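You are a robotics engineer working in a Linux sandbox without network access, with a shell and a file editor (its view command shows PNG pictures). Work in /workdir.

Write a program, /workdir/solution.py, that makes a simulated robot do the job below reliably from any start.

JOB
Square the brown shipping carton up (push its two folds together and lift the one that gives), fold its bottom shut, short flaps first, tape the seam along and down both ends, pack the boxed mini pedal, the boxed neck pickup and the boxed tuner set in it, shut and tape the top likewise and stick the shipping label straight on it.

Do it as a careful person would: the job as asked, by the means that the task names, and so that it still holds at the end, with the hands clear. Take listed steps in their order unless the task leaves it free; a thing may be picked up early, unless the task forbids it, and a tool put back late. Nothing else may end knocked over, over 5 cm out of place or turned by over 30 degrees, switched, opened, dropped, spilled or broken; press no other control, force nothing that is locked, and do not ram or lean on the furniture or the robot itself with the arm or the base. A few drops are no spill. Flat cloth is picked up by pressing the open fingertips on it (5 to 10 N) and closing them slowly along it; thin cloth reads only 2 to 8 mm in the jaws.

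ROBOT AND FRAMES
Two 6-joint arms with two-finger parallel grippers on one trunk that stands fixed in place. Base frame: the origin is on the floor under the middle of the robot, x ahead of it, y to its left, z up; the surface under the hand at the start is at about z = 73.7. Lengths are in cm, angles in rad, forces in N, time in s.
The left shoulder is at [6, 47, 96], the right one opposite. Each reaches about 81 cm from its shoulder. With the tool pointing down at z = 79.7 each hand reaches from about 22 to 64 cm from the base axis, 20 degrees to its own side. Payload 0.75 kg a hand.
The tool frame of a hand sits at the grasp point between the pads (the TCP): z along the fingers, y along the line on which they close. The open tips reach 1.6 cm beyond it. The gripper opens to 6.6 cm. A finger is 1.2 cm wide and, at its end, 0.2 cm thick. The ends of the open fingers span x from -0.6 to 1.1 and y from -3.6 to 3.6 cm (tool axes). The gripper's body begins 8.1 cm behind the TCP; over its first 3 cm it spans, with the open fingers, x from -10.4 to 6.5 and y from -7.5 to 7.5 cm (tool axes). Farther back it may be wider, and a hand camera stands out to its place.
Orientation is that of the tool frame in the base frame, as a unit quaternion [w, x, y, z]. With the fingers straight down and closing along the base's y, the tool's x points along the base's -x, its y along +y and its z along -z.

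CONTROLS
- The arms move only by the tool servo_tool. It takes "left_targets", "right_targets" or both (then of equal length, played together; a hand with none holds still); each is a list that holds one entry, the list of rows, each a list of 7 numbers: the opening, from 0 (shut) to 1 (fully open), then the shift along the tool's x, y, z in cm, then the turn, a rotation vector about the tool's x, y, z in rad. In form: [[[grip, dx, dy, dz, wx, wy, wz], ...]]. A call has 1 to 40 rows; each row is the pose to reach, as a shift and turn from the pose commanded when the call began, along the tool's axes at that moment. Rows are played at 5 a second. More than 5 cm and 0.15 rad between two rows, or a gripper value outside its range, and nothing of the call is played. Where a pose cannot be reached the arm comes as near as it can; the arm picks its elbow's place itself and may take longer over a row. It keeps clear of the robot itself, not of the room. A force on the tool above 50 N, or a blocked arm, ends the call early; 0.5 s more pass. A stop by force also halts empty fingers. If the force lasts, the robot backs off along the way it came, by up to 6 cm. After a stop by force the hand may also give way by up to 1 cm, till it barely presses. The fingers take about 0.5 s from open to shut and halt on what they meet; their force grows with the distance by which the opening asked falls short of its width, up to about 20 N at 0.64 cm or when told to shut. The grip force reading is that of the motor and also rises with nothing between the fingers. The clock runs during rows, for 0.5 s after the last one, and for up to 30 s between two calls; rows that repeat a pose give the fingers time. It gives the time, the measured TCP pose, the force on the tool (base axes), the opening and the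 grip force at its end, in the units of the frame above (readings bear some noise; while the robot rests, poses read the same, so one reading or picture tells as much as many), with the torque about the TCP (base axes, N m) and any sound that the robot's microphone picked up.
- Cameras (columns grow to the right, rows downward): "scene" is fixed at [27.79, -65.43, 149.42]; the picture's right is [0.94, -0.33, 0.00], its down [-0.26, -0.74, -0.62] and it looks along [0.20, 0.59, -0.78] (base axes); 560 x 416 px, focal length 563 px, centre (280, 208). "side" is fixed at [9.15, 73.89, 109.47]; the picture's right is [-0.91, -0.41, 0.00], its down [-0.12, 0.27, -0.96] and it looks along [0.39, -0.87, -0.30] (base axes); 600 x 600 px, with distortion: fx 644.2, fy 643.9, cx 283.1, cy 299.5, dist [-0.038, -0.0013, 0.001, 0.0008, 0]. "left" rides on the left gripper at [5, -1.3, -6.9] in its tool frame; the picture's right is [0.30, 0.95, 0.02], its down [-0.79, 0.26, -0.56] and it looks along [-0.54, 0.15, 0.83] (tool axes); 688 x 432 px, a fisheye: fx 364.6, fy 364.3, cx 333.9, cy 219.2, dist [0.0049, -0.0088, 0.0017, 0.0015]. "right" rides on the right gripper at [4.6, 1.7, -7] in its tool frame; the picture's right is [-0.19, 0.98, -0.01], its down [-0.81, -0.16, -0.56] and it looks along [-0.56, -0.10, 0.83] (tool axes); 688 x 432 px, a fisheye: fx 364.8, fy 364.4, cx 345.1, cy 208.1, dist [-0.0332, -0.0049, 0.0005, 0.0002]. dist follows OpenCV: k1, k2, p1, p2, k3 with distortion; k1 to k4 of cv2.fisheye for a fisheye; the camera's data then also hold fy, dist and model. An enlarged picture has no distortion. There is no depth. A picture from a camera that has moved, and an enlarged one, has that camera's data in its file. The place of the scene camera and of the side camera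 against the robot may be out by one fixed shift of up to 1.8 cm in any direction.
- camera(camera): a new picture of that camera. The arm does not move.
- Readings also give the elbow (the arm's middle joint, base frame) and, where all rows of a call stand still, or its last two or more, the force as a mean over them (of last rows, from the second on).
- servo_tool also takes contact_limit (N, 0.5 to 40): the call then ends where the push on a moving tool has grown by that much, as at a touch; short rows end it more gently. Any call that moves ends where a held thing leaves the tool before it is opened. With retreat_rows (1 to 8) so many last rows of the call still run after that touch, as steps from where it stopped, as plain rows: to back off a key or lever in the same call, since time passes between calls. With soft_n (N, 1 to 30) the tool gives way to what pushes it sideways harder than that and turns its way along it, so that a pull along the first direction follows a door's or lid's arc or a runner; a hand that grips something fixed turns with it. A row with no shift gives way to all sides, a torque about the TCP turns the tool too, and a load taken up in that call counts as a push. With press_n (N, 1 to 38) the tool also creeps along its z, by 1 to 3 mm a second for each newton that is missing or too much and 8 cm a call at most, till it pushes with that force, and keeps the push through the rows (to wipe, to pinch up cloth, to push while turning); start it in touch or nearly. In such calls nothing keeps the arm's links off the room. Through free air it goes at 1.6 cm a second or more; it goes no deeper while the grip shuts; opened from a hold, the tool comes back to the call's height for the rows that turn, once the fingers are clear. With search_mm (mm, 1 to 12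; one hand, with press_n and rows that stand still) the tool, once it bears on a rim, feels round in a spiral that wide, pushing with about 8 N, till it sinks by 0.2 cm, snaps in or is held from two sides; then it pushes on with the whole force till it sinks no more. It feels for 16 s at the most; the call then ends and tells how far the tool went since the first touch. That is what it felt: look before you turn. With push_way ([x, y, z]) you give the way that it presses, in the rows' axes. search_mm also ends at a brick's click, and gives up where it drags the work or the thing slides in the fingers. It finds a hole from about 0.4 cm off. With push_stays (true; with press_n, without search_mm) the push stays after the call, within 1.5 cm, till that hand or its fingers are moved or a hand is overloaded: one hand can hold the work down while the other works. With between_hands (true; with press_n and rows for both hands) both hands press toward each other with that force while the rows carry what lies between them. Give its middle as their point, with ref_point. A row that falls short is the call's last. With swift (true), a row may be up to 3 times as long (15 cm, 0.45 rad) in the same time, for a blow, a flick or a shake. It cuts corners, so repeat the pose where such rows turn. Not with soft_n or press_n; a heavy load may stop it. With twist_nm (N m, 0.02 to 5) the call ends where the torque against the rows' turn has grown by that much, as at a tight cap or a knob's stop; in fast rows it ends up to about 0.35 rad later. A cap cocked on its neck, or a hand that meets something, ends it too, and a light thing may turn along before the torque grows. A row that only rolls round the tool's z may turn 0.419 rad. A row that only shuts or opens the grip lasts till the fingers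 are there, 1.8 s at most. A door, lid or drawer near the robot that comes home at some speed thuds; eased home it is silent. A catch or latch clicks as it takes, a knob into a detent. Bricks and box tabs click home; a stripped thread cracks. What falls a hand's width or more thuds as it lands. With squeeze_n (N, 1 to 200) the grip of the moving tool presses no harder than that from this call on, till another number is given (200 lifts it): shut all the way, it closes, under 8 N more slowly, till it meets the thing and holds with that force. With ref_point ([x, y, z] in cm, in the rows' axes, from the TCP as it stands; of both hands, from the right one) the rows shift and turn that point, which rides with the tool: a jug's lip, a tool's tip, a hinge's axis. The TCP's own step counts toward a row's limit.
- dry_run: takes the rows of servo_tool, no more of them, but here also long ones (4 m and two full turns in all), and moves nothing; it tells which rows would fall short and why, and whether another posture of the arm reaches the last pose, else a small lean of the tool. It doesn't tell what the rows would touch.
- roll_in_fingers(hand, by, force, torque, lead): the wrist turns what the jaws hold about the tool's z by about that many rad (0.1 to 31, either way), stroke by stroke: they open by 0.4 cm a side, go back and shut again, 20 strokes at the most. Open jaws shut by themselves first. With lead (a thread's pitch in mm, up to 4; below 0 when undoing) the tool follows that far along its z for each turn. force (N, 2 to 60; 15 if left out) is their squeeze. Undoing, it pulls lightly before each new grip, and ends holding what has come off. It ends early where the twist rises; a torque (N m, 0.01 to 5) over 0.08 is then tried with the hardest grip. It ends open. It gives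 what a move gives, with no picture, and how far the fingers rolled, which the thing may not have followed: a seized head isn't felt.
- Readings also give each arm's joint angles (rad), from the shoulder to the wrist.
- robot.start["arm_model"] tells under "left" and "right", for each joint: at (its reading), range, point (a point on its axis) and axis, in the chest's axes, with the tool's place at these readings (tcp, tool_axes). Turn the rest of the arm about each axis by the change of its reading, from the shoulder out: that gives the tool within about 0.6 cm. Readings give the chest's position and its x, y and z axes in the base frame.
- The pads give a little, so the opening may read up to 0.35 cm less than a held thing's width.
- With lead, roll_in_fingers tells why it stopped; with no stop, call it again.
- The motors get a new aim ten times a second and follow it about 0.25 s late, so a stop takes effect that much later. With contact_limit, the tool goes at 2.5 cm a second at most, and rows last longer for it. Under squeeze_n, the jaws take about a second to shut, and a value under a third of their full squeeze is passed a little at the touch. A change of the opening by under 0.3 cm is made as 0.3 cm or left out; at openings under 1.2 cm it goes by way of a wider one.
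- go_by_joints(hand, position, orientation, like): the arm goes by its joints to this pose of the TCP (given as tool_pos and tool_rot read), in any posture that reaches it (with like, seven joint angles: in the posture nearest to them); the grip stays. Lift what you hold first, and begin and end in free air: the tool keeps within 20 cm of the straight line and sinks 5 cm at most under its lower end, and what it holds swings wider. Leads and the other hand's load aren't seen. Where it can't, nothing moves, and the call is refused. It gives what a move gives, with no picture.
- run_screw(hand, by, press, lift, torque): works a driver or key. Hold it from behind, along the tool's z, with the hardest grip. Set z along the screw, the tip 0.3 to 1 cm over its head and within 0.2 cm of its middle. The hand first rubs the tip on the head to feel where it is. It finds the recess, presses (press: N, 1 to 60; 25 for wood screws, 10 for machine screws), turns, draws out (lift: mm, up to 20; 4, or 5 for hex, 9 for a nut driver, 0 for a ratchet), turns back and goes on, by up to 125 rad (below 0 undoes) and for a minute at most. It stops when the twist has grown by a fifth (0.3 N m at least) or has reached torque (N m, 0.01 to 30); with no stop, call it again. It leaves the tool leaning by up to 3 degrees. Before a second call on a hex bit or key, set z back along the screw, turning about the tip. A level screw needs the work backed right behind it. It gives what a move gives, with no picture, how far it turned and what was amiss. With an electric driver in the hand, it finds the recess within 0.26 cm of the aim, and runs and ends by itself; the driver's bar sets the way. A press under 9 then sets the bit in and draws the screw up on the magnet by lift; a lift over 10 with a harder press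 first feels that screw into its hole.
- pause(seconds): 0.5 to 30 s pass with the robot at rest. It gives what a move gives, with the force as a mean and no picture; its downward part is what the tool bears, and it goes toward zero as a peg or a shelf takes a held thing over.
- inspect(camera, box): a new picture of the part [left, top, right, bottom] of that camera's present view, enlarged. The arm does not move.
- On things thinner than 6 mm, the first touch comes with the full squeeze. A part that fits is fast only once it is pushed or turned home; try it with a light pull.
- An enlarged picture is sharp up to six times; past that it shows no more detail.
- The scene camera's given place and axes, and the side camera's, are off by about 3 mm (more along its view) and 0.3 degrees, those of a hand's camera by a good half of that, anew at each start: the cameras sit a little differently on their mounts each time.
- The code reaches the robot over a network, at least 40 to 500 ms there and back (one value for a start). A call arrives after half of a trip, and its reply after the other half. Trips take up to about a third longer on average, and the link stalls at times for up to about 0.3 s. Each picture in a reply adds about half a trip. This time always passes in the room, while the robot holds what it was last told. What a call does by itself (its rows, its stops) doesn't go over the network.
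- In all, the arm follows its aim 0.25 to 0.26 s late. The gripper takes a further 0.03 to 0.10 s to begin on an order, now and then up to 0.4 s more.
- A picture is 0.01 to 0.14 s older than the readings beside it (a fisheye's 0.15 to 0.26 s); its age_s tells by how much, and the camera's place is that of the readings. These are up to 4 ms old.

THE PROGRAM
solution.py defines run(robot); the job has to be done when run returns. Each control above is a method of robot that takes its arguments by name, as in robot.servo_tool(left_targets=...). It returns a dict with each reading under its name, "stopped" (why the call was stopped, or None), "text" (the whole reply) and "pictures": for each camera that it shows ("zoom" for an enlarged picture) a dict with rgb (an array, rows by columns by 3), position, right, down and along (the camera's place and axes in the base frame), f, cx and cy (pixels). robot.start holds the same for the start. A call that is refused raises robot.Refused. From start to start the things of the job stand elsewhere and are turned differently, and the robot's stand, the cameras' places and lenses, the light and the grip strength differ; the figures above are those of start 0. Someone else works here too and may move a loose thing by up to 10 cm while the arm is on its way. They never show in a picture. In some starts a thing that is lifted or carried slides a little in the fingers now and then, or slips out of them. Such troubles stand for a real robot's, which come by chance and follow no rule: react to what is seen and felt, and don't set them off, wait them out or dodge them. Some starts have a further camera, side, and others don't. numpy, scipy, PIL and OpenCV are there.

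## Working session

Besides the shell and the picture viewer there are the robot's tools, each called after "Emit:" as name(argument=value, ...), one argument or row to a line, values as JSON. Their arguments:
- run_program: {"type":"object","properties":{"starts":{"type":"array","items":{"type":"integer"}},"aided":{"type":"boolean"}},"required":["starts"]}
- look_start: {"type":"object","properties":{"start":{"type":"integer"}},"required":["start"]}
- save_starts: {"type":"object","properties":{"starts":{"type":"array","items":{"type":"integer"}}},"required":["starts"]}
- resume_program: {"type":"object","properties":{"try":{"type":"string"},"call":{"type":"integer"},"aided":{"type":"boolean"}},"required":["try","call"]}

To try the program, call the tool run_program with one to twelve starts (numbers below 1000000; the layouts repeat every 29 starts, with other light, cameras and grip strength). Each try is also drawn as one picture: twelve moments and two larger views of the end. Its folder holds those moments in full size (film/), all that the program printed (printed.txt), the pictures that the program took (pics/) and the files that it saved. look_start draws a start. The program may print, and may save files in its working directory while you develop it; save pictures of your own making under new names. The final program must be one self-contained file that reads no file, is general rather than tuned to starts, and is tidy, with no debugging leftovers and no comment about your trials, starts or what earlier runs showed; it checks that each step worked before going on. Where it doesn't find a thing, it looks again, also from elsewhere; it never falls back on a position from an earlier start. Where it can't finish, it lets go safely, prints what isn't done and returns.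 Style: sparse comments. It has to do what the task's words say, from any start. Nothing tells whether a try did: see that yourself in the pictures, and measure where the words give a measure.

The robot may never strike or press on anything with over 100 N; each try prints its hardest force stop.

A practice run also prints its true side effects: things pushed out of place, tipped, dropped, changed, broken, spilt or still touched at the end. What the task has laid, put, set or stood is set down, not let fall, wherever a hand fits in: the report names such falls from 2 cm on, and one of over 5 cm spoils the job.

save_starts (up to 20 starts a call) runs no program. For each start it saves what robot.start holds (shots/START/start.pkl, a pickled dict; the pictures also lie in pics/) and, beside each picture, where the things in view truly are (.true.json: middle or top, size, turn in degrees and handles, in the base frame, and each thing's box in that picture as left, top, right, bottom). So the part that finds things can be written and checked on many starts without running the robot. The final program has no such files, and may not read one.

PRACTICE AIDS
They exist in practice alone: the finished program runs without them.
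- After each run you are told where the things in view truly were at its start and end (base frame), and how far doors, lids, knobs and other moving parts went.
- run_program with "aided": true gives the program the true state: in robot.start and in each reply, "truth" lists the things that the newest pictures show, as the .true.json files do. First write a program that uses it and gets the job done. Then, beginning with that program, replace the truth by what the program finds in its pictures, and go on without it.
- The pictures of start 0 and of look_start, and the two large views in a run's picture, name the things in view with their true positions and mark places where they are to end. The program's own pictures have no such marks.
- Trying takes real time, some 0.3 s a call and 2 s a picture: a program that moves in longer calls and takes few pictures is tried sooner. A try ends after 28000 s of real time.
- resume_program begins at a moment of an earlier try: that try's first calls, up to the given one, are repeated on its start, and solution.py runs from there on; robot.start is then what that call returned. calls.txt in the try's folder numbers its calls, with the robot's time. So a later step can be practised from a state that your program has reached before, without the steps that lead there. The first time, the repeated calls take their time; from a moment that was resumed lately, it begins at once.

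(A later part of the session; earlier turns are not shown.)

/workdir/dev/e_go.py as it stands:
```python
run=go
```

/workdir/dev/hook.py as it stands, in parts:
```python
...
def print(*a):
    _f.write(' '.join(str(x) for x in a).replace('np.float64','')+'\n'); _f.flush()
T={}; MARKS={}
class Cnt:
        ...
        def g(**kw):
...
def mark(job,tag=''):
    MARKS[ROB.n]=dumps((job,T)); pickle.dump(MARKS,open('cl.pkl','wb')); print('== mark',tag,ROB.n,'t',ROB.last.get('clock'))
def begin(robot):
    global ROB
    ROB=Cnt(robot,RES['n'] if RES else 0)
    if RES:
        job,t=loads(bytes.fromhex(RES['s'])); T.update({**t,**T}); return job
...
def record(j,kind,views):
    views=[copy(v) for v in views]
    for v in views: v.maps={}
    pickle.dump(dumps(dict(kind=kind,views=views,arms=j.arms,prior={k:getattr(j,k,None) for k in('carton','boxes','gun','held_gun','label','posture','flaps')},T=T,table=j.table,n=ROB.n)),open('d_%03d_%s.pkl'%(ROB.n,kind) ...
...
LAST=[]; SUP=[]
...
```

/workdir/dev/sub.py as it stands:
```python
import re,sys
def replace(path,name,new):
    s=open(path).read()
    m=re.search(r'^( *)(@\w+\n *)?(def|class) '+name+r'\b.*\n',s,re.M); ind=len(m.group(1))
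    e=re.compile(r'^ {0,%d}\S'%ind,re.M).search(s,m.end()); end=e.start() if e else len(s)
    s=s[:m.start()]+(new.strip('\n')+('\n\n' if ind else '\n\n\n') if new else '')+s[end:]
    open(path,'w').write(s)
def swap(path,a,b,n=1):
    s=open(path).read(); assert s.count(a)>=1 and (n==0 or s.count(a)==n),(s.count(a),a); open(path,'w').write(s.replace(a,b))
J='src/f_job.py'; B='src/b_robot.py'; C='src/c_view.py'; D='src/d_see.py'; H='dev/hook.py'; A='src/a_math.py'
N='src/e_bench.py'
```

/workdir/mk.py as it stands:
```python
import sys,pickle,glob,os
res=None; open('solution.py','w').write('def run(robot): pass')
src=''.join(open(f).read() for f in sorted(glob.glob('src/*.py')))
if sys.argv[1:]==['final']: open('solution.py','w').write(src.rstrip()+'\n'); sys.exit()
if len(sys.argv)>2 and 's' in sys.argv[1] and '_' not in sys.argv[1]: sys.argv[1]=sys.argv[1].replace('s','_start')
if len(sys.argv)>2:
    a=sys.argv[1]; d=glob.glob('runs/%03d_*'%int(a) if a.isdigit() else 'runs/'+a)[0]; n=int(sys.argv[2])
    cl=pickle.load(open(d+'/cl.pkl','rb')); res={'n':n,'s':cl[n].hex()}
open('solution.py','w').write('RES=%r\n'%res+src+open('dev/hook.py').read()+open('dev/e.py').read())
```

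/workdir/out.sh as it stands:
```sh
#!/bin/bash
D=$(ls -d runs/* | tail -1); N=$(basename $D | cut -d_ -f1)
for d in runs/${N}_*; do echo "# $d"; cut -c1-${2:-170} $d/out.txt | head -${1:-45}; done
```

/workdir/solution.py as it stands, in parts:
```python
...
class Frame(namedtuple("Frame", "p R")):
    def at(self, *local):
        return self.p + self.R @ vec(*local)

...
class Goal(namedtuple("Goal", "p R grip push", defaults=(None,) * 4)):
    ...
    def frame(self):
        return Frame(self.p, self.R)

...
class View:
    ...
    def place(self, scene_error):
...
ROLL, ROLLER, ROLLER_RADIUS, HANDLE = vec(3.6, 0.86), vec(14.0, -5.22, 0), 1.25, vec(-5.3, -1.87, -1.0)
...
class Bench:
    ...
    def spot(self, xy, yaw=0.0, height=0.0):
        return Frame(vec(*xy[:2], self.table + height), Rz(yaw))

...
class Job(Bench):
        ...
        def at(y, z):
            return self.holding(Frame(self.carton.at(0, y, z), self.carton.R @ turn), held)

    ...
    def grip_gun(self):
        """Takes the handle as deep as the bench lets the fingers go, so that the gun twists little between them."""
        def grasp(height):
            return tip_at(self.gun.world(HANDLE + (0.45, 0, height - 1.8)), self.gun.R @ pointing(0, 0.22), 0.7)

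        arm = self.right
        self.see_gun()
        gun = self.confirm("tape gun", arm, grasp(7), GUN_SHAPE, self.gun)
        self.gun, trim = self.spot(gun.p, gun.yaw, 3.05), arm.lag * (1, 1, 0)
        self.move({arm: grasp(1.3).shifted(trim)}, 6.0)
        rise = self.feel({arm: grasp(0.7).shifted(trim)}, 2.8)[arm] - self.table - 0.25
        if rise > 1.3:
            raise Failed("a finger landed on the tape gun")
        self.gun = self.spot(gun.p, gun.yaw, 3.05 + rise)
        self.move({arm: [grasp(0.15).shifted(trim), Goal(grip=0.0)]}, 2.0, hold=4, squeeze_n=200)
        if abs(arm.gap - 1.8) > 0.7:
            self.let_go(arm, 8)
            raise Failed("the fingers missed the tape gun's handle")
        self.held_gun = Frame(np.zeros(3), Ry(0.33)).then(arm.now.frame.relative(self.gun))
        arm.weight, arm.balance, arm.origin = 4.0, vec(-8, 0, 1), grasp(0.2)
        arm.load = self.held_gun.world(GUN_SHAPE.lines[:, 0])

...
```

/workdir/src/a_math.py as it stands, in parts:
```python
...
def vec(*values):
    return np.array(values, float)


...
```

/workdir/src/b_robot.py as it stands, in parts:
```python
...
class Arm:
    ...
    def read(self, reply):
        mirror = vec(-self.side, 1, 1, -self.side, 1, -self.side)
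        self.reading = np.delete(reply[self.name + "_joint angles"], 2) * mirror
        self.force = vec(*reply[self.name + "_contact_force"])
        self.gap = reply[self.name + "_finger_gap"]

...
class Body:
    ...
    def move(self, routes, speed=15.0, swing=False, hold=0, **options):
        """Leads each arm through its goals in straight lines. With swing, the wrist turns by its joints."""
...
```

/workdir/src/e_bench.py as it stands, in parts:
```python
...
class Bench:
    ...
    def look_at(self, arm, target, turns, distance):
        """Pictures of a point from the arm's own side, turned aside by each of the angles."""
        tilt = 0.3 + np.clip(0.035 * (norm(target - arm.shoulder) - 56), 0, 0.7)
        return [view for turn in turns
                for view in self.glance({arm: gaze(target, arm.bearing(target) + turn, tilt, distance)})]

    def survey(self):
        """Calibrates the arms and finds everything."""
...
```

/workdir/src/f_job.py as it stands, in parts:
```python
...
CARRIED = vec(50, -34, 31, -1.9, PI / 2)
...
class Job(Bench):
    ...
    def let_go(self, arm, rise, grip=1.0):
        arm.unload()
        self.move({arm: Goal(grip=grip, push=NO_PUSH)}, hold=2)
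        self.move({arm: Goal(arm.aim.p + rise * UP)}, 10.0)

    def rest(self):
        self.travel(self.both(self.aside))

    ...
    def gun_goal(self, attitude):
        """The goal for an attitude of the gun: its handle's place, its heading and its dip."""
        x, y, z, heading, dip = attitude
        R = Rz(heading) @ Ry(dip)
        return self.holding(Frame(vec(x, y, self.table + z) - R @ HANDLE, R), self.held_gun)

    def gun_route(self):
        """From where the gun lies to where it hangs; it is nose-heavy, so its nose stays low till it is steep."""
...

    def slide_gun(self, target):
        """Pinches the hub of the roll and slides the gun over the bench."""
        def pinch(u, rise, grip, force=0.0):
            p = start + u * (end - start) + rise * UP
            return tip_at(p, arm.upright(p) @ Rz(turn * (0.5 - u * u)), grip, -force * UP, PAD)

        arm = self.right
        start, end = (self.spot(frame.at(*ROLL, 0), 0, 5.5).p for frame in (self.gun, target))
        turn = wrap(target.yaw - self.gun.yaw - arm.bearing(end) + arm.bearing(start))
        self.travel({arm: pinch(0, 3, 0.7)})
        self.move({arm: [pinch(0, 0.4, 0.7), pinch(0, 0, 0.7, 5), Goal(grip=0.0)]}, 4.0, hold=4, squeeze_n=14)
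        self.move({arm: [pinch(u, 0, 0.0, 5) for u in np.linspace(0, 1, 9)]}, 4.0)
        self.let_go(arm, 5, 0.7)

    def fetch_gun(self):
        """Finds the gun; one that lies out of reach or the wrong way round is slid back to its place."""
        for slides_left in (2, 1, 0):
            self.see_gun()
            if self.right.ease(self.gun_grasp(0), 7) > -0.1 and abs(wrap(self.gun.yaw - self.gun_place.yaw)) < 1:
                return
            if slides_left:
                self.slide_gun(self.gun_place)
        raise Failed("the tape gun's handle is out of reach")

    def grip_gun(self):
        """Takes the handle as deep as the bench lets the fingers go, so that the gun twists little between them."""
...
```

```bash
cd /workdir && cp old/solution_158.py solution.py; ./out.sh
```

```text
# runs/168_start210
stock True 0.77 0.45
  edge [22.  3. 74.] 0.09
  table -0.17 [-0.1 -0.1  0.2] -0.3 [ 0.1 -0.3 -0.2] 0.2 [ 0.1 -0.3 -0.2] -0.1 [ 0.1 -0.2 -0.2] 0.5
== mark survey 27 t 32.6
home [ 47. -40.  77.] 0.47
 see gun 29 [0.44, 0.29] [-0.2 -0.1 -0.1] 0.0
  gap 2.75 [-0.  -0.2 -0.1]
 see gun 36 [0.37, 0.36] [-0.3 -0.3 -0.1] 1.2
set [-1.9 -2.6 -0.1] -51.4
 see gun 38 [0.46, 0.46] [-0.4 -0.4 -0.1] 0.7
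  gap 2.75 [-0.   0.3 -0.1]
 see gun 49 [0.31] [-0.3 -0.3 -0.2] 0.4
back [ 0.5  0.  -0.1] 3.8
 see gun 51 [0.42, 0.42] [-0.3 -0.2 -0.1] -0.3
  gap 2.75 [ 0.  -0.2 -0. ]
 see gun 58 [0.31] [-0.3 -0.4 -0.1] 1.2
set [-0.5  0.7 -0.1] 17.3
 see gun 60 [0.4, 0.24] [-0.1 -0.4 -0.1] 0.1
  gap 2.79 [-0.1  0.5 -0.1]
 see gun 67 [0.43, 0.43] [-0.1 -0.2 -0.1] 0.0
back [ 0.2  0.8 -0. ] -22.5
# runs/168_start215
stock True 0.8 0.5
  edge [24. 10. 74.] -0.12
  table -0.16 [ 0.1 -0.3  0.2] 0.2 [ 0.2 -0.2 -0.2] -0.1 [ 0.1 -0.1 -0.3] -0.3 [ 0.2 -0.2 -0.2] 0.1
== mark survey 27 t 26.2
home [ 39. -38.  77.] -0.19
 see gun 29 [0.46, 0.11] [ 0.4 -0.1 -0.1] 1.4
  gap 2.78 [ 0.  -0.3 -0.2]
 see gun 36 [0.36, 0.36] [ 0.1 -0.2  0.2] 1.3
set [-1.1 -2.3  0.2] -39.3
 see gun 38 [0.46, 0.26] [ 0.  -0.   0.3] 0.5
  gap 2.77 [-0.2  0.3 -0.1]
 see gun 65 [0.39, 0.39] [ 0.2 -0.1  0.3] 0.7
back [ 0.2 -1.1 -0. ] 10.8
 see gun 67 [0.43, 0.43] [ 0.4 -0.2  0. ] 0.9
  gap 2.77 [ 0.1 -0.7 -0.1]
 see gun 74 [0.46, 0.46] [ 0.5 -0.3 -0. ] -0.2
set [-2.1  0.3 -0. ] 44.7
 see gun 76 [0.34, 0.19] [ 0.3 -0.3  0.1] 0.3
  gap 2.77 [-0.2  0.3 -0.1]
 see gun 83 [0.44] [ 0.2 -0.1  0.2] 1.4
back [-0.3  0.5 -0.1] -5.3
```

```bash
cd /workdir && python3 - <<'E'
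exec(open('dev/sub.py').read())
swap(J,'''        self.let_go(arm, 5, 0.7)

    def fetch_gun''','''        self.let_go(arm, 5, 0.7)
        self.gun = target

    def fetch_gun''')
E
cat > dev/e.py <<'E'
def run(robot):
  try:
    j=begin(robot)
    if not j: j=Job(ROB); j.survey(); mark(j,'survey')
    a=j.right; rng=np.random.default_rng(int(j.gun.p[0]*100))
    for k in range(4):
        j.grip_gun(); j.move({a:j.gun_route()},10.0); j.move({a:j.gun_goal(CARRIED+(0,-6,rng.uniform(0,4),0,0))},10.0)
        j.let_go(a,3); j.rest(); j.look_at(a,vec(50,-40,77),(0,),45); g=T['red tape gun']; print('fell',g['centre'],g['yaw'],g['tilt'],g['handles']); mark(j,'fell')
    j.grip_gun(); j.let_go(a,10); j.rest()
  except Exception: print(traceback.format_exc()[-120:]); record(j,'fail',LAST[-11:])
E
python3 mk.py
```

```text
(no output)
```

Emit:
run_program(
  starts=[210,215,205],
  aided=true,
)

```text
start 210: the program ran to its end; ended at 368 s after 164 calls; force stops 0; side effects: ship gun on the floor; picture: runs/169_start210/film.png
truly, at the start (base frame, cm): brown shipping carton middle [42.2, 1.3, 74.8], turned -84.0 degrees; boxed mini pedal middle [37.8, 21.4, 76.8], turned 126.0 degrees; brown shipping carton inside top [37.8, 0.9, 83.5], turned -84.0 degrees; boxed neck pickup middle [39.3, 31.8, 76.5], turned -31.0 degrees; boxed tuner set middle [27.2, 24.8, 76.6], turned 110.0 degrees; shipping label middle [56.7, 27.4, 82.2], turned -84.0 degrees; power plug middle [44.3, 41.1, 75.3], turned -102.0 degrees; brown shipping carton front bottom flap middle [32.9, 0.4, 74.8], turned to 0.0 degrees (shut 90.0, open 0.0); brown shipping carton left bottom flap middle [32.9, 3.9, 75.5], turned to 0.0 degrees (shut 90.0, open 0.0); power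 plug middle [37.6, 42.2, 75.2], turned -120.0 degrees; brown shipping carton back bottom flap middle [34.5, -16.5, 75.8], turned to 0.0 degrees (shut 90.0, open 0.0); label feeder middle [59.3, 27.6, 78.4], turned -84.0 degrees; power lead middle [32.0, 40.4, 75.1]; brown shipping carton right bottom flap middle [35.2, -19.9, 75.1], turned to -0.0 degrees (shut 90.0, open 0.0); brown shipping carton left wall middle [41.9, 4.8, 75.5], turned to 2.0 degrees (shut 90.0, open 0.0); brown shipping carton back wall middle [43.9, -15.6, 75.8], turned to 178.0 degrees (shut 90.0, open 0.0)
truly, at the end (base frame, cm): brown shipping carton middle [44.3, 1.9, 74.8], turned -103.0 degrees; boxed mini pedal middle [37.8, 21.4, 76.8], turned 126.0 degrees; brown shipping carton inside top [40.0, 2.9, 83.5], turned -103.0 degrees; boxed neck pickup middle [39.3, 31.8, 76.5], turned -31.0 degrees; boxed tuner set middle [27.2, 24.8, 76.6], turned 110.0 degrees; shipping label middle [56.7, 27.4, 82.2], turned -84.0 degrees; brown shipping carton back wall middle [40.5, -14.7, 75.8], turned to 178.0 degrees (shut 90.0, open 0.0); brown shipping carton right wall middle [39.7, -18.1, 75.1], turned to 2.0 degrees (shut 90.0, open 0.0); brown shipping carton back top flap middle [49.6, -16.8, 75.8], turned to 0.0 degrees (shut 90.0, open 0.0); brown shipping carton right top flap middle [48.5, -20.1, 75.1], turned to -0.0 degrees (shut 90.0, open 0.0); brown shipping carton back bottom flap middle [31.4, -12.6, 75.8], turned to 0.0 degrees (shut 90.0, open 0.0); brown shipping carton right bottom flap middle [30.9, -16.1, 75.1], turned to -0.0 degrees (shut 90.0, open 0.0); brown shipping carton front top flap middle [53.4, -0.2, 74.8], turned to 0.0 degrees (shut 90.0, open 0.0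); brown shipping carton left wall middle [45.1, 5.3, 75.5], turned to 2.0 degrees (shut 90.0, open 0.0); brown shipping carton front bottom flap middle [35.2, 4.0, 74.8], turned to 0.0 degrees (shut 90.0, open 0.0); power lead middle [32.0, 40.4, 75.1]
truly, parts that move: brown shipping carton front bottom flap turns from 90 (shut) to 0 (open) degrees: 0 at the start, 0 to 0 on the way, 0 at the end; brown shipping carton left bottom flap turns from 90 (shut) to 0 (open) degrees: 0 at the start, 0 to 0 on the way, 0 at the end; brown shipping carton back bottom flap turns from 90 (shut) to 0 (open) degrees: 0 at the start, 0 to 0 on the way, 0 at the end; brown shipping carton right bottom flap turns from 90 (shut) to 0 (open) degrees: -0 at the start, -0 to -0 on the way, -0 at the end; brown shipping carton left wall turns from 90 (shut) to 0 (open) degrees: 2 at the start, 2 to 2 on the way, 2 at the end; brown shipping carton back wall turns from 90 (shut) to 0 (open) degrees: 178 at the start, 178 to 178 on the way, 178 at the end; brown shipping carton right wall turns from 90 (shut) to 0 (open) degrees: 2 at the start, 2 to 2 on the way, 2 at the end; brown shipping carton back top flap turns from 90 (shut) to 0 (open) degrees: 0 at the start, 0 to 0 on the way, 0 at the end

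start 215: the program ran to its end; ended at 127 s after 68 calls; force stops 0; side effects: none; picture: runs/169_start215/film.png
truly, at the start (base frame, cm): brown shipping carton middle [48.5, -3.3, 74.3], turned -96.0 degrees; boxed mini pedal middle [38.9, 28.7, 76.3], turned 55.0 degrees; brown shipping carton inside top [44.1, -2.8, 83.0], turned -96.0 degrees; boxed neck pickup middle [33.6, 14.9, 76.0], turned 15.0 degrees; boxed tuner set middle [55.0, 18.5, 76.1], turned -62.0 degrees; shipping label middle [68.0, 16.0, 81.7], turned -67.0 degrees; brown shipping carton back bottom flap middle [37.4, -19.2, 75.3], turned to 0.0 degrees (shut 90.0, open 0.0); brown shipping carton right bottom flap middle [37.5, -22.7, 74.6], turned to -0.0 degrees (shut 90.0, open 0.0); brown shipping carton front bottom flap middle [39.2, -2.3, 74.3], turned to 0.0 degrees (shut 90.0, open 0.0); brown shipping carton left bottom flap middle [40.0, 1.2, 75.0], turned to 0.0 degrees (shut 90.0, open 0.0); brown shipping carton back wall middle [46.8, -20.2, 75.3], turned to 178.0 degrees (shut 90.0, open 0.0); brown shipping carton left wall middle [48.9, 0.2, 75.0], turned to 2.0 degrees (shut 90.0, open 0.0); brown shipping carton back top flap middle [56.1, -21.1, 75.3], turned to 0.0 degrees (shut 90.0, open 0.0); red tape gun middle [38.7, -38.0, 77.1], turned -11.0 degrees; brown shipping carton right top flap middle [55.3, -24.6, 74.6], turned to -0.0 degrees (shut 90.0, open 0.0); brown shipping carton front top flap middle [57.9, -4.2, 74.3], turned to 0.0 degrees (shut 90.0, open 0.0)
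truly, at the end (base frame, cm): brown shipping carton middle [48.5, -3.3, 74.3], turned -96.0 degrees; boxed mini pedal middle [38.9, 28.7, 76.3], turned 55.0 degrees; brown shipping carton inside top [44.1, -2.8, 83.0], turned -96.0 degrees; boxed neck pickup middle [33.6, 14.9, 76.0], turned 15.0 degrees; boxed tuner set middle [55.0, 18.5, 76.1], turned -62.0 degrees; shipping label middle [68.0, 16.0, 81.7], turned -67.0 degrees; brown shipping carton back bottom flap middle [37.4, -19.2, 75.3], turned to 0.0 degrees (shut 90.0, open 0.0); brown shipping carton back wall middle [46.8, -20.2, 75.3], turned to 178.0 degrees (shut 90.0, open 0.0); brown shipping carton right bottom flap middle [37.5, -22.7, 74.6], turned to -0.0 degrees (shut 90.0, open 0.0); brown shipping carton front bottom flap middle [39.2, -2.3, 74.3], turned to 0.0 degrees (shut 90.0, open 0.0); brown shipping carton back top flap middle [56.1, -21.1, 75.3], turned to 0.0 degrees (shut 90.0, open 0.0); brown shipping carton left bottom flap middle [40.0, 1.2, 75.0], turned to 0.0 degrees (shut 90.0, open 0.0); brown shipping carton left wall middle [48.9, 0.2, 75.0], turned to 2.0 degrees (shut 90.0, open 0.0); brown shipping carton right top flap middle [55.3, -24.6, 74.6], turned to -0.0 degrees (shut 90.0, open 0.0); brown shipping carton front top flap middle [57.9, -4.2, 74.3], turned to 0.0 degrees (shut 90.0, open 0.0); brown shipping carton left top flap middle [57.9, -0.7, 75.0], turned to 0.0 degrees (shut 90.0, open 0.0)
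truly, parts that move: brown shipping carton back bottom flap turns from 90 (shut) to 0 (open) degrees: 0 at the start, 0 to 0 on the way, 0 at the end; brown shipping carton right bottom flap turns from 90 (shut) to 0 (open) degrees: -0 at the start, -0 to -0 on the way, -0 at the end; brown shipping carton front bottom flap turns from 90 (shut) to 0 (open) degrees: 0 at the start, 0 to 0 on the way, 0 at the end; brown shipping carton left bottom flap turns from 90 (shut) to 0 (open) degrees: 0 at the start, 0 to 0 on the way, 0 at the end; brown shipping carton back wall turns from 90 (shut) to 0 (open) degrees: 178 at the start, 178 to 178 on the way, 178 at the end; brown shipping carton left wall turns from 90 (shut) to 0 (open) degrees: 2 at the start, 2 to 2 on the way, 2 at the end; brown shipping carton back top flap turns from 90 (shut) to 0 (open) degrees: 0 at the start, 0 to 0 on the way, 0 at the end; brown shipping carton right top flap turns from 90 (shut) to 0 (open) degrees: -0 at the start, -0 to -0 on the way, -0 at the end

start 205: the program ran to its end; ended at 127 s after 71 calls; force stops 0; side effects: none; picture: runs/169_start205/film.png
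truly, at the start (base frame, cm): brown shipping carton middle [42.6, -10.9, 73.9], turned -100.0 degrees; boxed mini pedal middle [33.5, 19.7, 75.9], turned -99.0 degrees; brown shipping carton inside top [38.2, -10.1, 82.6], turned -100.0 degrees; boxed neck pickup middle [50.5, 23.7, 75.6], turned 85.0 degrees; boxed tuner set middle [41.8, 20.6, 75.7], turned 70.0 degrees; shipping label middle [61.8, 20.1, 81.3], turned -74.0 degrees; brown shipping carton left bottom flap middle [34.3, -5.8, 74.6], turned to 0.0 degrees (shut 90.0, open 0.0); brown shipping carton front bottom flap middle [33.3, -9.2, 73.9], turned to 0.0 degrees (shut 90.0, open 0.0); brown shipping carton left wall middle [43.2, -7.4, 74.6], turned to 2.0 degrees (shut 90.0, open 0.0); brown shipping carton back bottom flap middle [30.3, -25.9, 74.9], turned to 0.0 degrees (shut 90.0, open 0.0); power lead middle [42.6, 35.1, 74.0]; brown shipping carton left top flap middle [52.0, -9.1, 74.6], turned to 0.0 degrees (shut 90.0, open 0.0); brown shipping carton back wall middle [39.5, -27.6, 74.9], turned to 178.0 degrees (shut 90.0, open 0.0); brown shipping carton right bottom flap middle [30.0, -29.4, 74.2], turned to -0.0 degrees (shut 90.0, open 0.0); power plug middle [52.3, 32.9, 74.3], turned -70.0 degrees; brown shipping carton front top flap middle [51.8, -12.6, 73.9], turned to 0.0 degrees (shut 90.0, open 0.0)
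truly, at the end (base frame, cm): brown shipping carton middle [41.6, -9.7, 73.9], turned -108.0 degrees; boxed mini pedal middle [33.5, 19.7, 75.9], turned -99.0 degrees; brown shipping carton inside top [37.4, -8.3, 82.6], turned -108.0 degrees; boxed neck pickup middle [50.5, 23.7, 75.6], turned 85.0 degrees; boxed tuner set middle [41.8, 20.6, 75.7], turned 70.0 degrees; shipping label middle [61.8, 20.1, 81.3], turned -74.0 degrees; brown shipping carton left wall middle [42.7, -6.3, 74.6], turned to 2.0 degrees (shut 90.0, open 0.0); brown shipping carton front top flap middle [50.6, -12.6, 74.0], turned to 0.4 degrees (shut 90.0, open 0.0); brown shipping carton left top flap middle [51.3, -9.1, 74.6], turned to -0.1 degrees (shut 90.0, open 0.0); brown shipping carton back wall middle [36.4, -25.8, 74.9], turned to 178.0 degrees (shut 90.0, open 0.0); brown shipping carton back top flap middle [45.3, -28.7, 75.0], turned to -0.6 degrees (shut 90.0, open 0.0); brown shipping carton front bottom flap middle [32.7, -6.8, 73.9], turned to -0.0 degrees (shut 90.0, open 0.0); brown shipping carton left bottom flap middle [34.2, -3.6, 74.6], turned to -0.1 degrees (shut 90.0, open 0.0); brown shipping carton back bottom flap middle [27.5, -23.0, 74.9], turned to -0.1 degrees (shut 90.0, open 0.0); brown shipping carton right wall middle [35.3, -29.2, 74.2], turned to 2.0 degrees (shut 90.0, open 0.0); brown shipping carton right top flap middle [43.9, -31.9, 74.3], turned to 0.6 degrees (shut 90.0, open 0.0)
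truly, parts that move: brown shipping carton left bottom flap turns from 90 (shut) to 0 (open) degrees: 0 at the start, -0.1 to 0 on the way, -0.1 at the end; brown shipping carton front bottom flap turns from 90 (shut) to 0 (open) degrees: 0 at the start, 0 to 0 on the way, -0 at the end; brown shipping carton left wall turns from 90 (shut) to 0 (open) degrees: 2 at the start, 2 to 2 on the way, 2 at the end; brown shipping carton back bottom flap turns from 90 (shut) to 0 (open) degrees: 0 at the start, -0.1 to 0 on the way, -0.1 at the end; brown shipping carton left top flap turns from 90 (shut) to 0 (open) degrees: 0 at the start, -0.1 to 0 on the way, -0.1 at the end; brown shipping carton back wall turns from 90 (shut) to 0 (open) degrees: 178 at the start, 178 to 178 on the way, 178 at the end; brown shipping carton right bottom flap turns from 90 (shut) to 0 (open) degrees: -0 at the start, -0 to -0 on the way, -0 at the end; brown shipping carton front top flap turns from 90 (shut) to 0 (open) degrees: 0 at the start, 0 to 0.4 on the way, 0.4 at the end
```

```bash
cd /workdir && cp old/solution_158.py solution.py; ./out.sh | grep -v "^stock\|  edge\|  table\|confirm"
```

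```text
# runs/169_start205
== mark survey 27 t 24.3
 see gun 29 [0.37, 0.37] [-0.4 -0.   0.2] -0.0
 grip 42 rise -0.56 pad [-5.23 -1.57 -2.8 ] 2.0
  ! 45 ['heard: thud']
fell [62.3, -43.5, 78.7] -176.0 90 [[71.6, -42.8, 76.9]]
== mark fell 49 t 91.1
n.py", line 1011, in search
    raise Failed(f"the {what} was not found")
<run_path>.Failed: the tape gun was not found

# runs/169_start210
== mark survey 27 t 32.6
 see gun 29 [0.43, 0.29] [-0.  -0.1 -0.1] -0.1
 grip 39 rise 0.02 pad [-5.42 -1.92 -2.8 ] 2.01
  ! 42 ['heard: thud']
fell [73.3, -36.3, 77.6] 154.0 0 [[82.5, -38.9, 77.6]]
== mark fell 46 t 102.4
 see gun 48 [0.39] [-0.1 -0.5 -0. ] 0.7
 see gun 55 [0.37, 0.19] [-0.1 -0.3 -0.2] 0.2
 see gun 62 [0.47, 0.25] [-0.1 -0.2 -0.1] -0.5
 grip 72 rise -0.03 pad [-5.4  -1.69 -2.79] 2.01
  ! 76 ['heard: thud']
fell [74.5, -39.2, 77.6] 135.0 0 [[82.3, -44.6, 77.6]]
== mark fell 80 t 184.8
 see gun 82 [0.38, 0.37] [-0.  -0.4 -0.1] 0.6
 see gun 89 [0.36, 0.21] [-0.1 -0.3 -0.2] 0.4
 see gun 96 [0.46, 0.22] [-0.2 -0.1 -0. ] 0.0
 grip 107 rise -0.01 pad [-5.28 -2.03 -2.79] 2.01
  ! 111 ['heard: thud']
fell [65.3, -41.5, 77.6] 149.0 0 [[74.3, -44.8, 77.6]]
== mark fell 115 t 267.4
 see gun 117 [0.44, 0.19] [ 0.  -0.4 -0.2] 0.4
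 see gun 124 [0.49, 0.49] [-0.2 -0.1 -0.1] -0.2
 grip 134 rise -0.02 pad [-5.29 -1.9  -2.82] 2.01
  ! 138 ['heard: thud']
  ! 139 ['heard: thud, thud']
fell [55.5, -57.3, 71.6] -180.0 107 [[63.4, -57.9, 66.4]]
== mark fell 142 t 329.5
n.py", line 1011, in search
    raise Failed(f"the {what} was not found")
<run_path>.Failed: the tape gun was not found

# runs/169_start215
== mark survey 27 t 26.2
 see gun 29 [0.46, 0.46] [ 0.4 -0.1  0.1] 1.3
 grip 39 rise -0.04 pad [-5.34 -1.87 -2.71] 2.16
  ! 42 ['heard: thud']
fell [55.4, -39.5, 81.2] -176.0 90 [[64.3, -38.9, 84.6]]
== mark fell 46 t 90.8
n.py", line 1011, in search
    raise Failed(f"the {what} was not found")
<run_path>.Failed: the tape gun was not found
```

```bash
cd /workdir && cp dev/e_go.py dev/e.py && python3 - <<'E'
exec(open('dev/sub.py').read())
swap(J,'''    def slide_gun(self, target):
        """Pinches the hub of the roll and slides the gun over the bench."""''','''    def slide_gun_back(self):
        """Pinches the hub of the roll and slides the gun to where it lay at first."""''')
swap(J,'''        arm = self.right
        start, end = (self.spot(frame.at(*ROLL''','''        arm, target = self.right, self.gun_place
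        start, end = (self.spot(frame.at(*ROLL''')
swap(J,'self.slide_gun(self.gun_place)','self.slide_gun_back()')
swap(J,'is slid back to its place."""','is slid back."""')
E
python3 mk.py final && cp solution.py old/solution_170.py && diff old/solution_158.py solution.py; awk 'length>120' solution.py | wc -l; python3 -c "
import ast;ast.parse(open('solution.py').read())"; python3 -m pyflakes solution.py 2>&1 | head -3
```

```text
167a168,171
>     def as_read(self, goal):
>         """The pose that the motors read when the tool is truly at a goal."""
>         return Goal(*self.links(self.solve(*goal.frame) - self.offset)[2:])
> 
868a873
> TRUNK = Frame(np.zeros(3), np.eye(3)), vec(35, 200, 83.3)
899c904
<         self.gun = self.label = self.edge = self.clutter = None
---
>         self.gun = self.gun_place = self.label = self.edge = self.clutter = None
986c991
<         self.carton, self.label, self.gun = flat.frame, label.frame, gun.frame
---
>         self.carton, self.label, self.gun, self.gun_place = flat.frame, label.frame, gun.frame, gun.frame
1168c1173,1174
<             return min(self.left.ease(goal, 9), 0.1 * hand_room(goal, blocks) - 0.03)
---
>             room = min(hand_room(goal, blocks), hand_room(self.left.as_read(goal), [TRUNK]))
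>             return min(self.left.ease(goal, 9), 0.1 * room - 0.03)
1186c1192
<         if arm.lag[2] < trim[2] - 0.5 or not self.move({arm: goal}, 6.0):
---
>         if arm.lag[2] < trim[2] - 0.5:
1187a1194,1195
>         if not self.move({arm: goal}, 6.0) and norm(goal.p - trim - arm.now.p) > 0.7:
>             raise Failed(f"the fingers did not get down beside the {name}")
1672a1681,1708
>     def gun_grasp(self, height):
>         return tip_at(self.gun.world(HANDLE + (0.45, 0, height - 1.8)), self.gun.R @ pointing(0, 0.22), 0.7)
> 
>     def slide_gun_back(self):
>         """Pinches the hub of the roll and slides the gun to where it lay at first."""
>         def pinch(u, rise, grip, force=0.0):
>             p = start + u * (end - start) + rise * UP
>             return tip_at(p, arm.upright(p) @ Rz(turn * (0.5 - u * u)), grip, -force * UP, PAD)
> 
>         arm, target = self.right, self.gun_place
>         start, end = (self.spot(frame.at(*ROLL, 0), 0, 5.5).p for frame in (self.gun, target))
>         turn = wrap(target.yaw - self.gun.yaw - arm.bearing(end) + arm.bearing(start))
>         self.travel({arm: pinch(0, 3, 0.7)})
>         self.move({arm: [pinch(0, 0.4, 0.7), pinch(0, 0, 0.7, 5), Goal(grip=0.0)]}, 4.0, hold=4, squeeze_n=14)
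>         self.move({arm: [pinch(u, 0, 0.0, 5) for u in np.linspace(0, 1, 9)]}, 4.0)
>         self.let_go(arm, 5, 0.7)
>         self.gun = target
> 
>     def fetch_gun(self):
>         """Finds the gun; one that lies out of reach or the wrong way round is slid back."""
>         for slides_left in (2, 1, 0):
>             self.see_gun()
>             if self.right.ease(self.gun_grasp(0), 7) > -0.1 and abs(wrap(self.gun.yaw - self.gun_place.yaw)) < 1:
>                 return
>             if slides_left:
>                 self.slide_gun_back()
>         raise Failed("the tape gun's handle is out of reach")
> 
1675,1679c1711,1712
<         def grasp(height):
<             return tip_at(self.gun.world(HANDLE + (0.45, 0, height - 1.8)), self.gun.R @ pointing(0, 0.22), 0.7)
< 
<         arm = self.right
<         self.see_gun()
---
>         arm, grasp = self.right, self.gun_grasp
>         self.fetch_gun()
0
python3.13: No module named pyflakes
```

Emit:
run_program(
  starts=[222,223,225,226,228,229,231,232,239,249,297,301],
)

```text
start 222: the program ran to its end; ended at 1189 s after 584 calls; force stops 0; side effects: none; picture: runs/170_start222/film.png
truly, at the start (base frame, cm): boxed mini pedal middle [49.0, 23.1, 75.8], turned 107.0 degrees; brown shipping carton inside top [41.3, -3.9, 82.5], turned -83.0 degrees; boxed neck pickup middle [38.2, 17.3, 75.5], turned 72.0 degrees; boxed tuner set middle [62.6, 8.5, 75.6], turned -95.0 degrees; shipping label middle [59.7, 23.0, 81.2], turned -83.0 degrees; brown shipping carton left bottom flap middle [36.4, -1.0, 74.5], turned to 0.0 degrees (shut 90.0, open 0.0); brown shipping carton front bottom flap middle [36.4, -4.5, 73.9], turned to 0.0 degrees (shut 90.0, open 0.0); brown shipping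 carton left wall middle [45.3, 0.1, 74.5], turned to 2.0 degrees (shut 90.0, open 0.0); brown shipping carton back bottom flap middle [38.4, -21.4, 74.8], turned to 0.0 degrees (shut 90.0, open 0.0); brown shipping carton back wall middle [47.8, -20.3, 74.8], turned to 178.0 degrees (shut 90.0, open 0.0); brown shipping carton right bottom flap middle [39.2, -24.8, 74.2], turned to -0.0 degrees (shut 90.0, open 0.0); brown shipping carton left top flap middle [54.2, 1.2, 74.5], turned to 0.0 degrees (shut 90.0, open 0.0); brown shipping carton right wall middle [48.2, -23.8, 74.2], turned to 2.0 degrees (shut 90.0, open 0.0); brown shipping carton front top flap middle [55.1, -2.3, 73.9], turned to 0.0 degrees (shut 90.0, open 0.0); brown shipping carton back top flap middle [57.1, -19.1, 74.8], turned to 0.0 degrees (shut 90.0, open 0.0); brown shipping carton right top flap middle [57.1, -22.7, 74.2], turned to -0.0 degrees (shut 90.0, open 0.0)
truly, at the end (base frame, cm): brown shipping carton middle [38.4, -14.2, 78.9], turned 155.0 degrees; boxed mini pedal middle [43.1, -3.6, 76.1], turned -115.0 degrees; brown shipping carton inside top [42.0, -6.3, 74.5], turned 155.0 degrees; boxed neck pickup middle [39.2, -11.5, 76.2], turned -25.0 degrees; boxed tuner set middle [43.3, -3.9, 80.1], turned 64.0 degrees; shipping label middle [43.4, -2.7, 84.2], turned -114.0 degrees; power lead middle [32.5, 39.8, 73.9]; brown shipping carton front top flap middle [40.2, -10.3, 84.0], turned to 90.2 degrees (shut 90.0, open 0.0); power plug middle [42.9, 38.5, 74.2], turned -83.0 degrees; power plug middle [42.3, 43.6, 74.2], turned -83.0 degrees; patch plug middle [39.9, 47.6, 74.4], turned -106.0 degrees; patch lead middle [30.6, 53.6, 74.1]; brown shipping carton left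 top flap middle [48.8, -9.6, 83.6], turned to 90.0 degrees (shut 90.0, open 0.0); brown shipping carton right top flap middle [34.7, -2.7, 83.6], turned to 90.0 degrees (shut 90.0, open 0.0); patch plug middle [41.2, 57.3, 74.4], turned -86.0 degrees; brown shipping carton back top flap middle [43.3, -2.1, 84.0], turned to 90.3 degrees (shut 90.0, open 0.0)
truly, parts that move: brown shipping carton left bottom flap turns from 90 (shut) to 0 (open) degrees: 0 at the start, 0 to 150.6 on the way, 89.7 at the end; brown shipping carton front bottom flap turns from 90 (shut) to 0 (open) degrees: 0 at the start, -0.6 to 90.3 on the way, 90 at the end; brown shipping carton left wall turns from 90 (shut) to 0 (open) degrees: 2 at the start, 2 to 135 on the way, 87.8 at the end; brown shipping carton back bottom flap turns from 90 (shut) to 0 (open) degrees: 0 at the start, 0 to 90.3 on the way, 90 at the end; brown shipping carton back wall turns from 90 (shut) to 0 (open) degrees: 178 at the start, 45 to 178 on the way, 92.2 at the end; brown shipping carton right bottom flap turns from 90 (shut) to 0 (open) degrees: -0 at the start, -0.1 to 149.3 on the way, 89.7 at the end; brown shipping carton left top flap turns from 90 (shut) to 0 (open) degrees: 0 at the start, 0 to 149.9 on the way, 90 at the end; brown shipping carton right wall turns from 90 (shut) to 0 (open) degrees: 2 at the start, 2 to 135 on the way, 87.8 at the end

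start 223: the program ran to its end; ended at 1144 s after 540 calls; force stops 0; side effects: none; picture: runs/170_start223/film.png
truly, at the start (base frame, cm): brown shipping carton middle [41.3, 1.3, 73.8], turned -89.0 degrees; boxed mini pedal middle [39.5, 20.9, 75.7], turned -177.0 degrees; brown shipping carton inside top [36.9, 1.3, 82.5], turned -89.0 degrees; boxed neck pickup middle [32.1, 27.8, 75.4], turned 1.0 degrees; boxed tuner set middle [47.9, 31.3, 75.5], turned 86.0 degrees; shipping label middle [58.1, 26.0, 81.2], turned -89.0 degrees; brown shipping carton back bottom flap middle [32.1, -15.8, 74.8], turned to 0.0 degrees (shut 90.0, open 0.0); brown shipping carton front bottom flap middle [32.0, 1.2, 73.8], turned to 0.0 degrees (shut 90.0, open 0.0); brown shipping carton back wall middle [41.5, -15.7, 74.8], turned to 178.0 degrees (shut 90.0, open 0.0); brown shipping carton left bottom flap middle [32.3, 4.7, 74.5], turned to 0.0 degrees (shut 90.0, open 0.0); brown shipping carton left wall middle [41.3, 4.8, 74.5], turned to 2.0 degrees (shut 90.0, open 0.0); power plug middle [39.5, 40.2, 74.2], turned -129.0 degrees; brown shipping carton right bottom flap middle [32.5, -19.3, 74.1], turned to -0.0 degrees (shut 90.0, open 0.0); brown shipping carton right wall middle [41.5, -19.2, 74.1], turned to 2.0 degrees (shut 90.0, open 0.0); brown shipping carton back top flap middle [50.9, -15.6, 74.8], turned to 0.0 degrees (shut 90.0, open 0.0); brown shipping carton front top flap middle [50.7, 1.4, 73.8], turned to 0.0 degrees (shut 90.0, open 0.0)
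truly, at the end (base frame, cm): brown shipping carton middle [38.4, -14.0, 78.9], turned 156.0 degrees; boxed mini pedal middle [42.6, -3.2, 76.1], turned 66.0 degrees; brown shipping carton inside top [41.9, -6.1, 74.4], turned 156.0 degrees; boxed neck pickup middle [39.1, -11.3, 76.2], turned -24.0 degrees; boxed tuner set middle [42.6, -3.9, 80.1], turned -114.0 degrees; shipping label middle [43.4, -2.4, 84.2], turned -113.0 degrees; power plug middle [39.5, 40.2, 74.2], turned -129.0 degrees; brown shipping carton front top flap middle [40.2, -10.1, 83.9], turned to 90.2 degrees (shut 90.0, open 0.0); red tape gun middle [44.7, -40.1, 76.5], turned 14.0 degrees; power lead middle [31.3, 48.0, 73.9]; power plug middle [42.0, 51.5, 74.2], turned -83.0 degrees; brown shipping carton left top flap middle [48.8, -9.3, 83.6], turned to 90.0 degrees (shut 90.0, open 0.0); brown shipping carton right top flap middle [34.5, -2.6, 83.6], turned to 90.0 degrees (shut 90.0, open 0.0); brown shipping carton back top flap middle [43.1, -1.8, 83.9], turned to 90.3 degrees (shut 90.0, open 0.0); brown shipping carton front bottom flap middle [40.2, -10.1, 73.8], turned to 90.0 degrees (shut 90.0, open 0.0); brown shipping carton left wall middle [52.8, -10.9, 78.9], turned to 87.8 degrees (shut 90.0, open 0.0)
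truly, parts that move: brown shipping carton back bottom flap turns from 90 (shut) to 0 (open) degrees: 0 at the start, 0 to 90.3 on the way, 90 at the end; brown shipping carton front bottom flap turns from 90 (shut) to 0 (open) degrees: 0 at the start, -0.7 to 90.3 on the way, 90 at the end; brown shipping carton back wall turns from 90 (shut) to 0 (open) degrees: 178 at the start, 45 to 178 on the way, 92.2 at the end; brown shipping carton left bottom flap turns from 90 (shut) to 0 (open) degrees: 0 at the start, 0 to 150.4 on the way, 89.7 at the end; brown shipping carton left wall turns from 90 (shut) to 0 (open) degrees: 2 at the start, 2 to 135 on the way, 87.8 at the end; brown shipping carton right bottom flap turns from 90 (shut) to 0 (open) degrees: -0 at the start, -0 to 148.9 on the way, 89.7 at the end; brown shipping carton right wall turns from 90 (shut) to 0 (open) degrees: 2 at the start, 2 to 135 on the way, 87.8 at the end; brown shipping carton back top flap turns from 90 (shut) to 0 (open) degrees: 0 at the start, -1.1 to 90.3 on the way, 90.3 at the end

start 225: the program ran to its end; ended at 1173 s after 594 calls; force stops 0; side effects: none; picture: runs/170_start225/film.png
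truly, at the start (base frame, cm): brown shipping carton middle [42.7, -5.1, 73.7], turned -94.0 degrees; boxed mini pedal middle [42.1, 27.2, 75.6], turned -96.0 degrees; brown shipping carton inside top [38.2, -4.9, 82.3], turned -94.0 degrees; boxed neck pickup middle [34.2, 19.3, 75.3], turned -85.0 degrees; boxed tuner set middle [50.8, 23.9, 75.4], turned -73.0 degrees; shipping label middle [62.9, 23.8, 81.0], turned -79.0 degrees; power plug middle [42.6, 39.9, 74.0], turned -69.0 degrees; power plug middle [43.5, 44.8, 74.0], turned -74.0 degrees; power lead middle [33.2, 40.2, 73.8]; patch plug middle [50.6, 52.1, 74.2], turned -103.0 degrees; brown shipping carton back bottom flap middle [32.2, -21.5, 74.6], turned to 0.0 degrees (shut 90.0, open 0.0); brown shipping carton front bottom flap middle [33.3, -4.5, 73.7], turned to 0.0 degrees (shut 90.0, open 0.0); brown shipping carton left bottom flap middle [33.9, -1.1, 74.4], turned to 0.0 degrees (shut 90.0, open 0.0); label feeder middle [65.4, 24.3, 77.2], turned -79.0 degrees; brown shipping carton back wall middle [41.6, -22.1, 74.6], turned to 178.0 degrees (shut 90.0, open 0.0); patch lead middle [41.3, 56.6, 73.9]
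truly, at the end (base frame, cm): brown shipping carton middle [38.1, -15.0, 78.7], turned 153.0 degrees; boxed mini pedal middle [43.1, -4.4, 75.9], turned -116.0 degrees; brown shipping carton inside top [42.0, -7.3, 74.3], turned 153.0 degrees; boxed neck pickup middle [39.1, -12.4, 76.0], turned -27.0 degrees; boxed tuner set middle [42.8, -5.1, 79.9], turned 64.0 degrees; shipping label middle [43.7, -3.3, 84.0], turned -116.0 degrees; power lead middle [33.2, 40.2, 73.8]; brown shipping carton front top flap middle [40.1, -11.2, 83.8], turned to 90.2 degrees (shut 90.0, open 0.0); power plug middle [42.6, 39.9, 74.0], turned -69.0 degrees; red tape gun middle [47.6, -44.4, 76.4], turned 49.0 degrees; power plug middle [43.5, 44.8, 74.0], turned -74.0 degrees; brown shipping carton left top flap middle [48.7, -10.8, 83.4], turned to 90.0 degrees (shut 90.0, open 0.0); brown shipping carton right top flap middle [34.8, -3.5, 83.4], turned to 90.0 degrees (shut 90.0, open 0.0); brown shipping carton back top flap middle [43.4, -3.1, 83.8], turned to 90.3 degrees (shut 90.0, open 0.0); patch lead middle [41.3, 56.6, 73.9]; brown shipping carton front bottom flap middle [40.1, -11.2, 73.7], turned to 90.0 degrees (shut 90.0, open 0.0)
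truly, parts that move: brown shipping carton back bottom flap turns from 90 (shut) to 0 (open) degrees: 0 at the start, 0 to 90.3 on the way, 90 at the end; brown shipping carton front bottom flap turns from 90 (shut) to 0 (open) degrees: 0 at the start, -0.3 to 90.3 on the way, 90 at the end; brown shipping carton left bottom flap turns from 90 (shut) to 0 (open) degrees: 0 at the start, 0 to 150.8 on the way, 89.7 at the end; brown shipping carton back wall turns from 90 (shut) to 0 (open) degrees: 178 at the start, 45 to 178 on the way, 92.2 at the end; brown shipping carton right bottom flap turns from 90 (shut) to 0 (open) degrees: -0 at the start, -0 to 149.6 on the way, 89.7 at the end; brown shipping carton right wall turns from 90 (shut) to 0 (open) degrees: 2 at the start, 2 to 135 on the way, 87.8 at the end; brown shipping carton left wall turns from 90 (shut) to 0 (open) degrees: 2 at the start, 2 to 135 on the way, 87.8 at the end; brown shipping carton back top flap turns from 90 (shut) to 0 (open) degrees: 0 at the start, -0.8 to 90.3 on the way, 90.3 at the end

start 226: the program ran to its end; ended at 1315 s after 545 calls; force stops 0; side effects: none; picture: runs/170_start226/film.png
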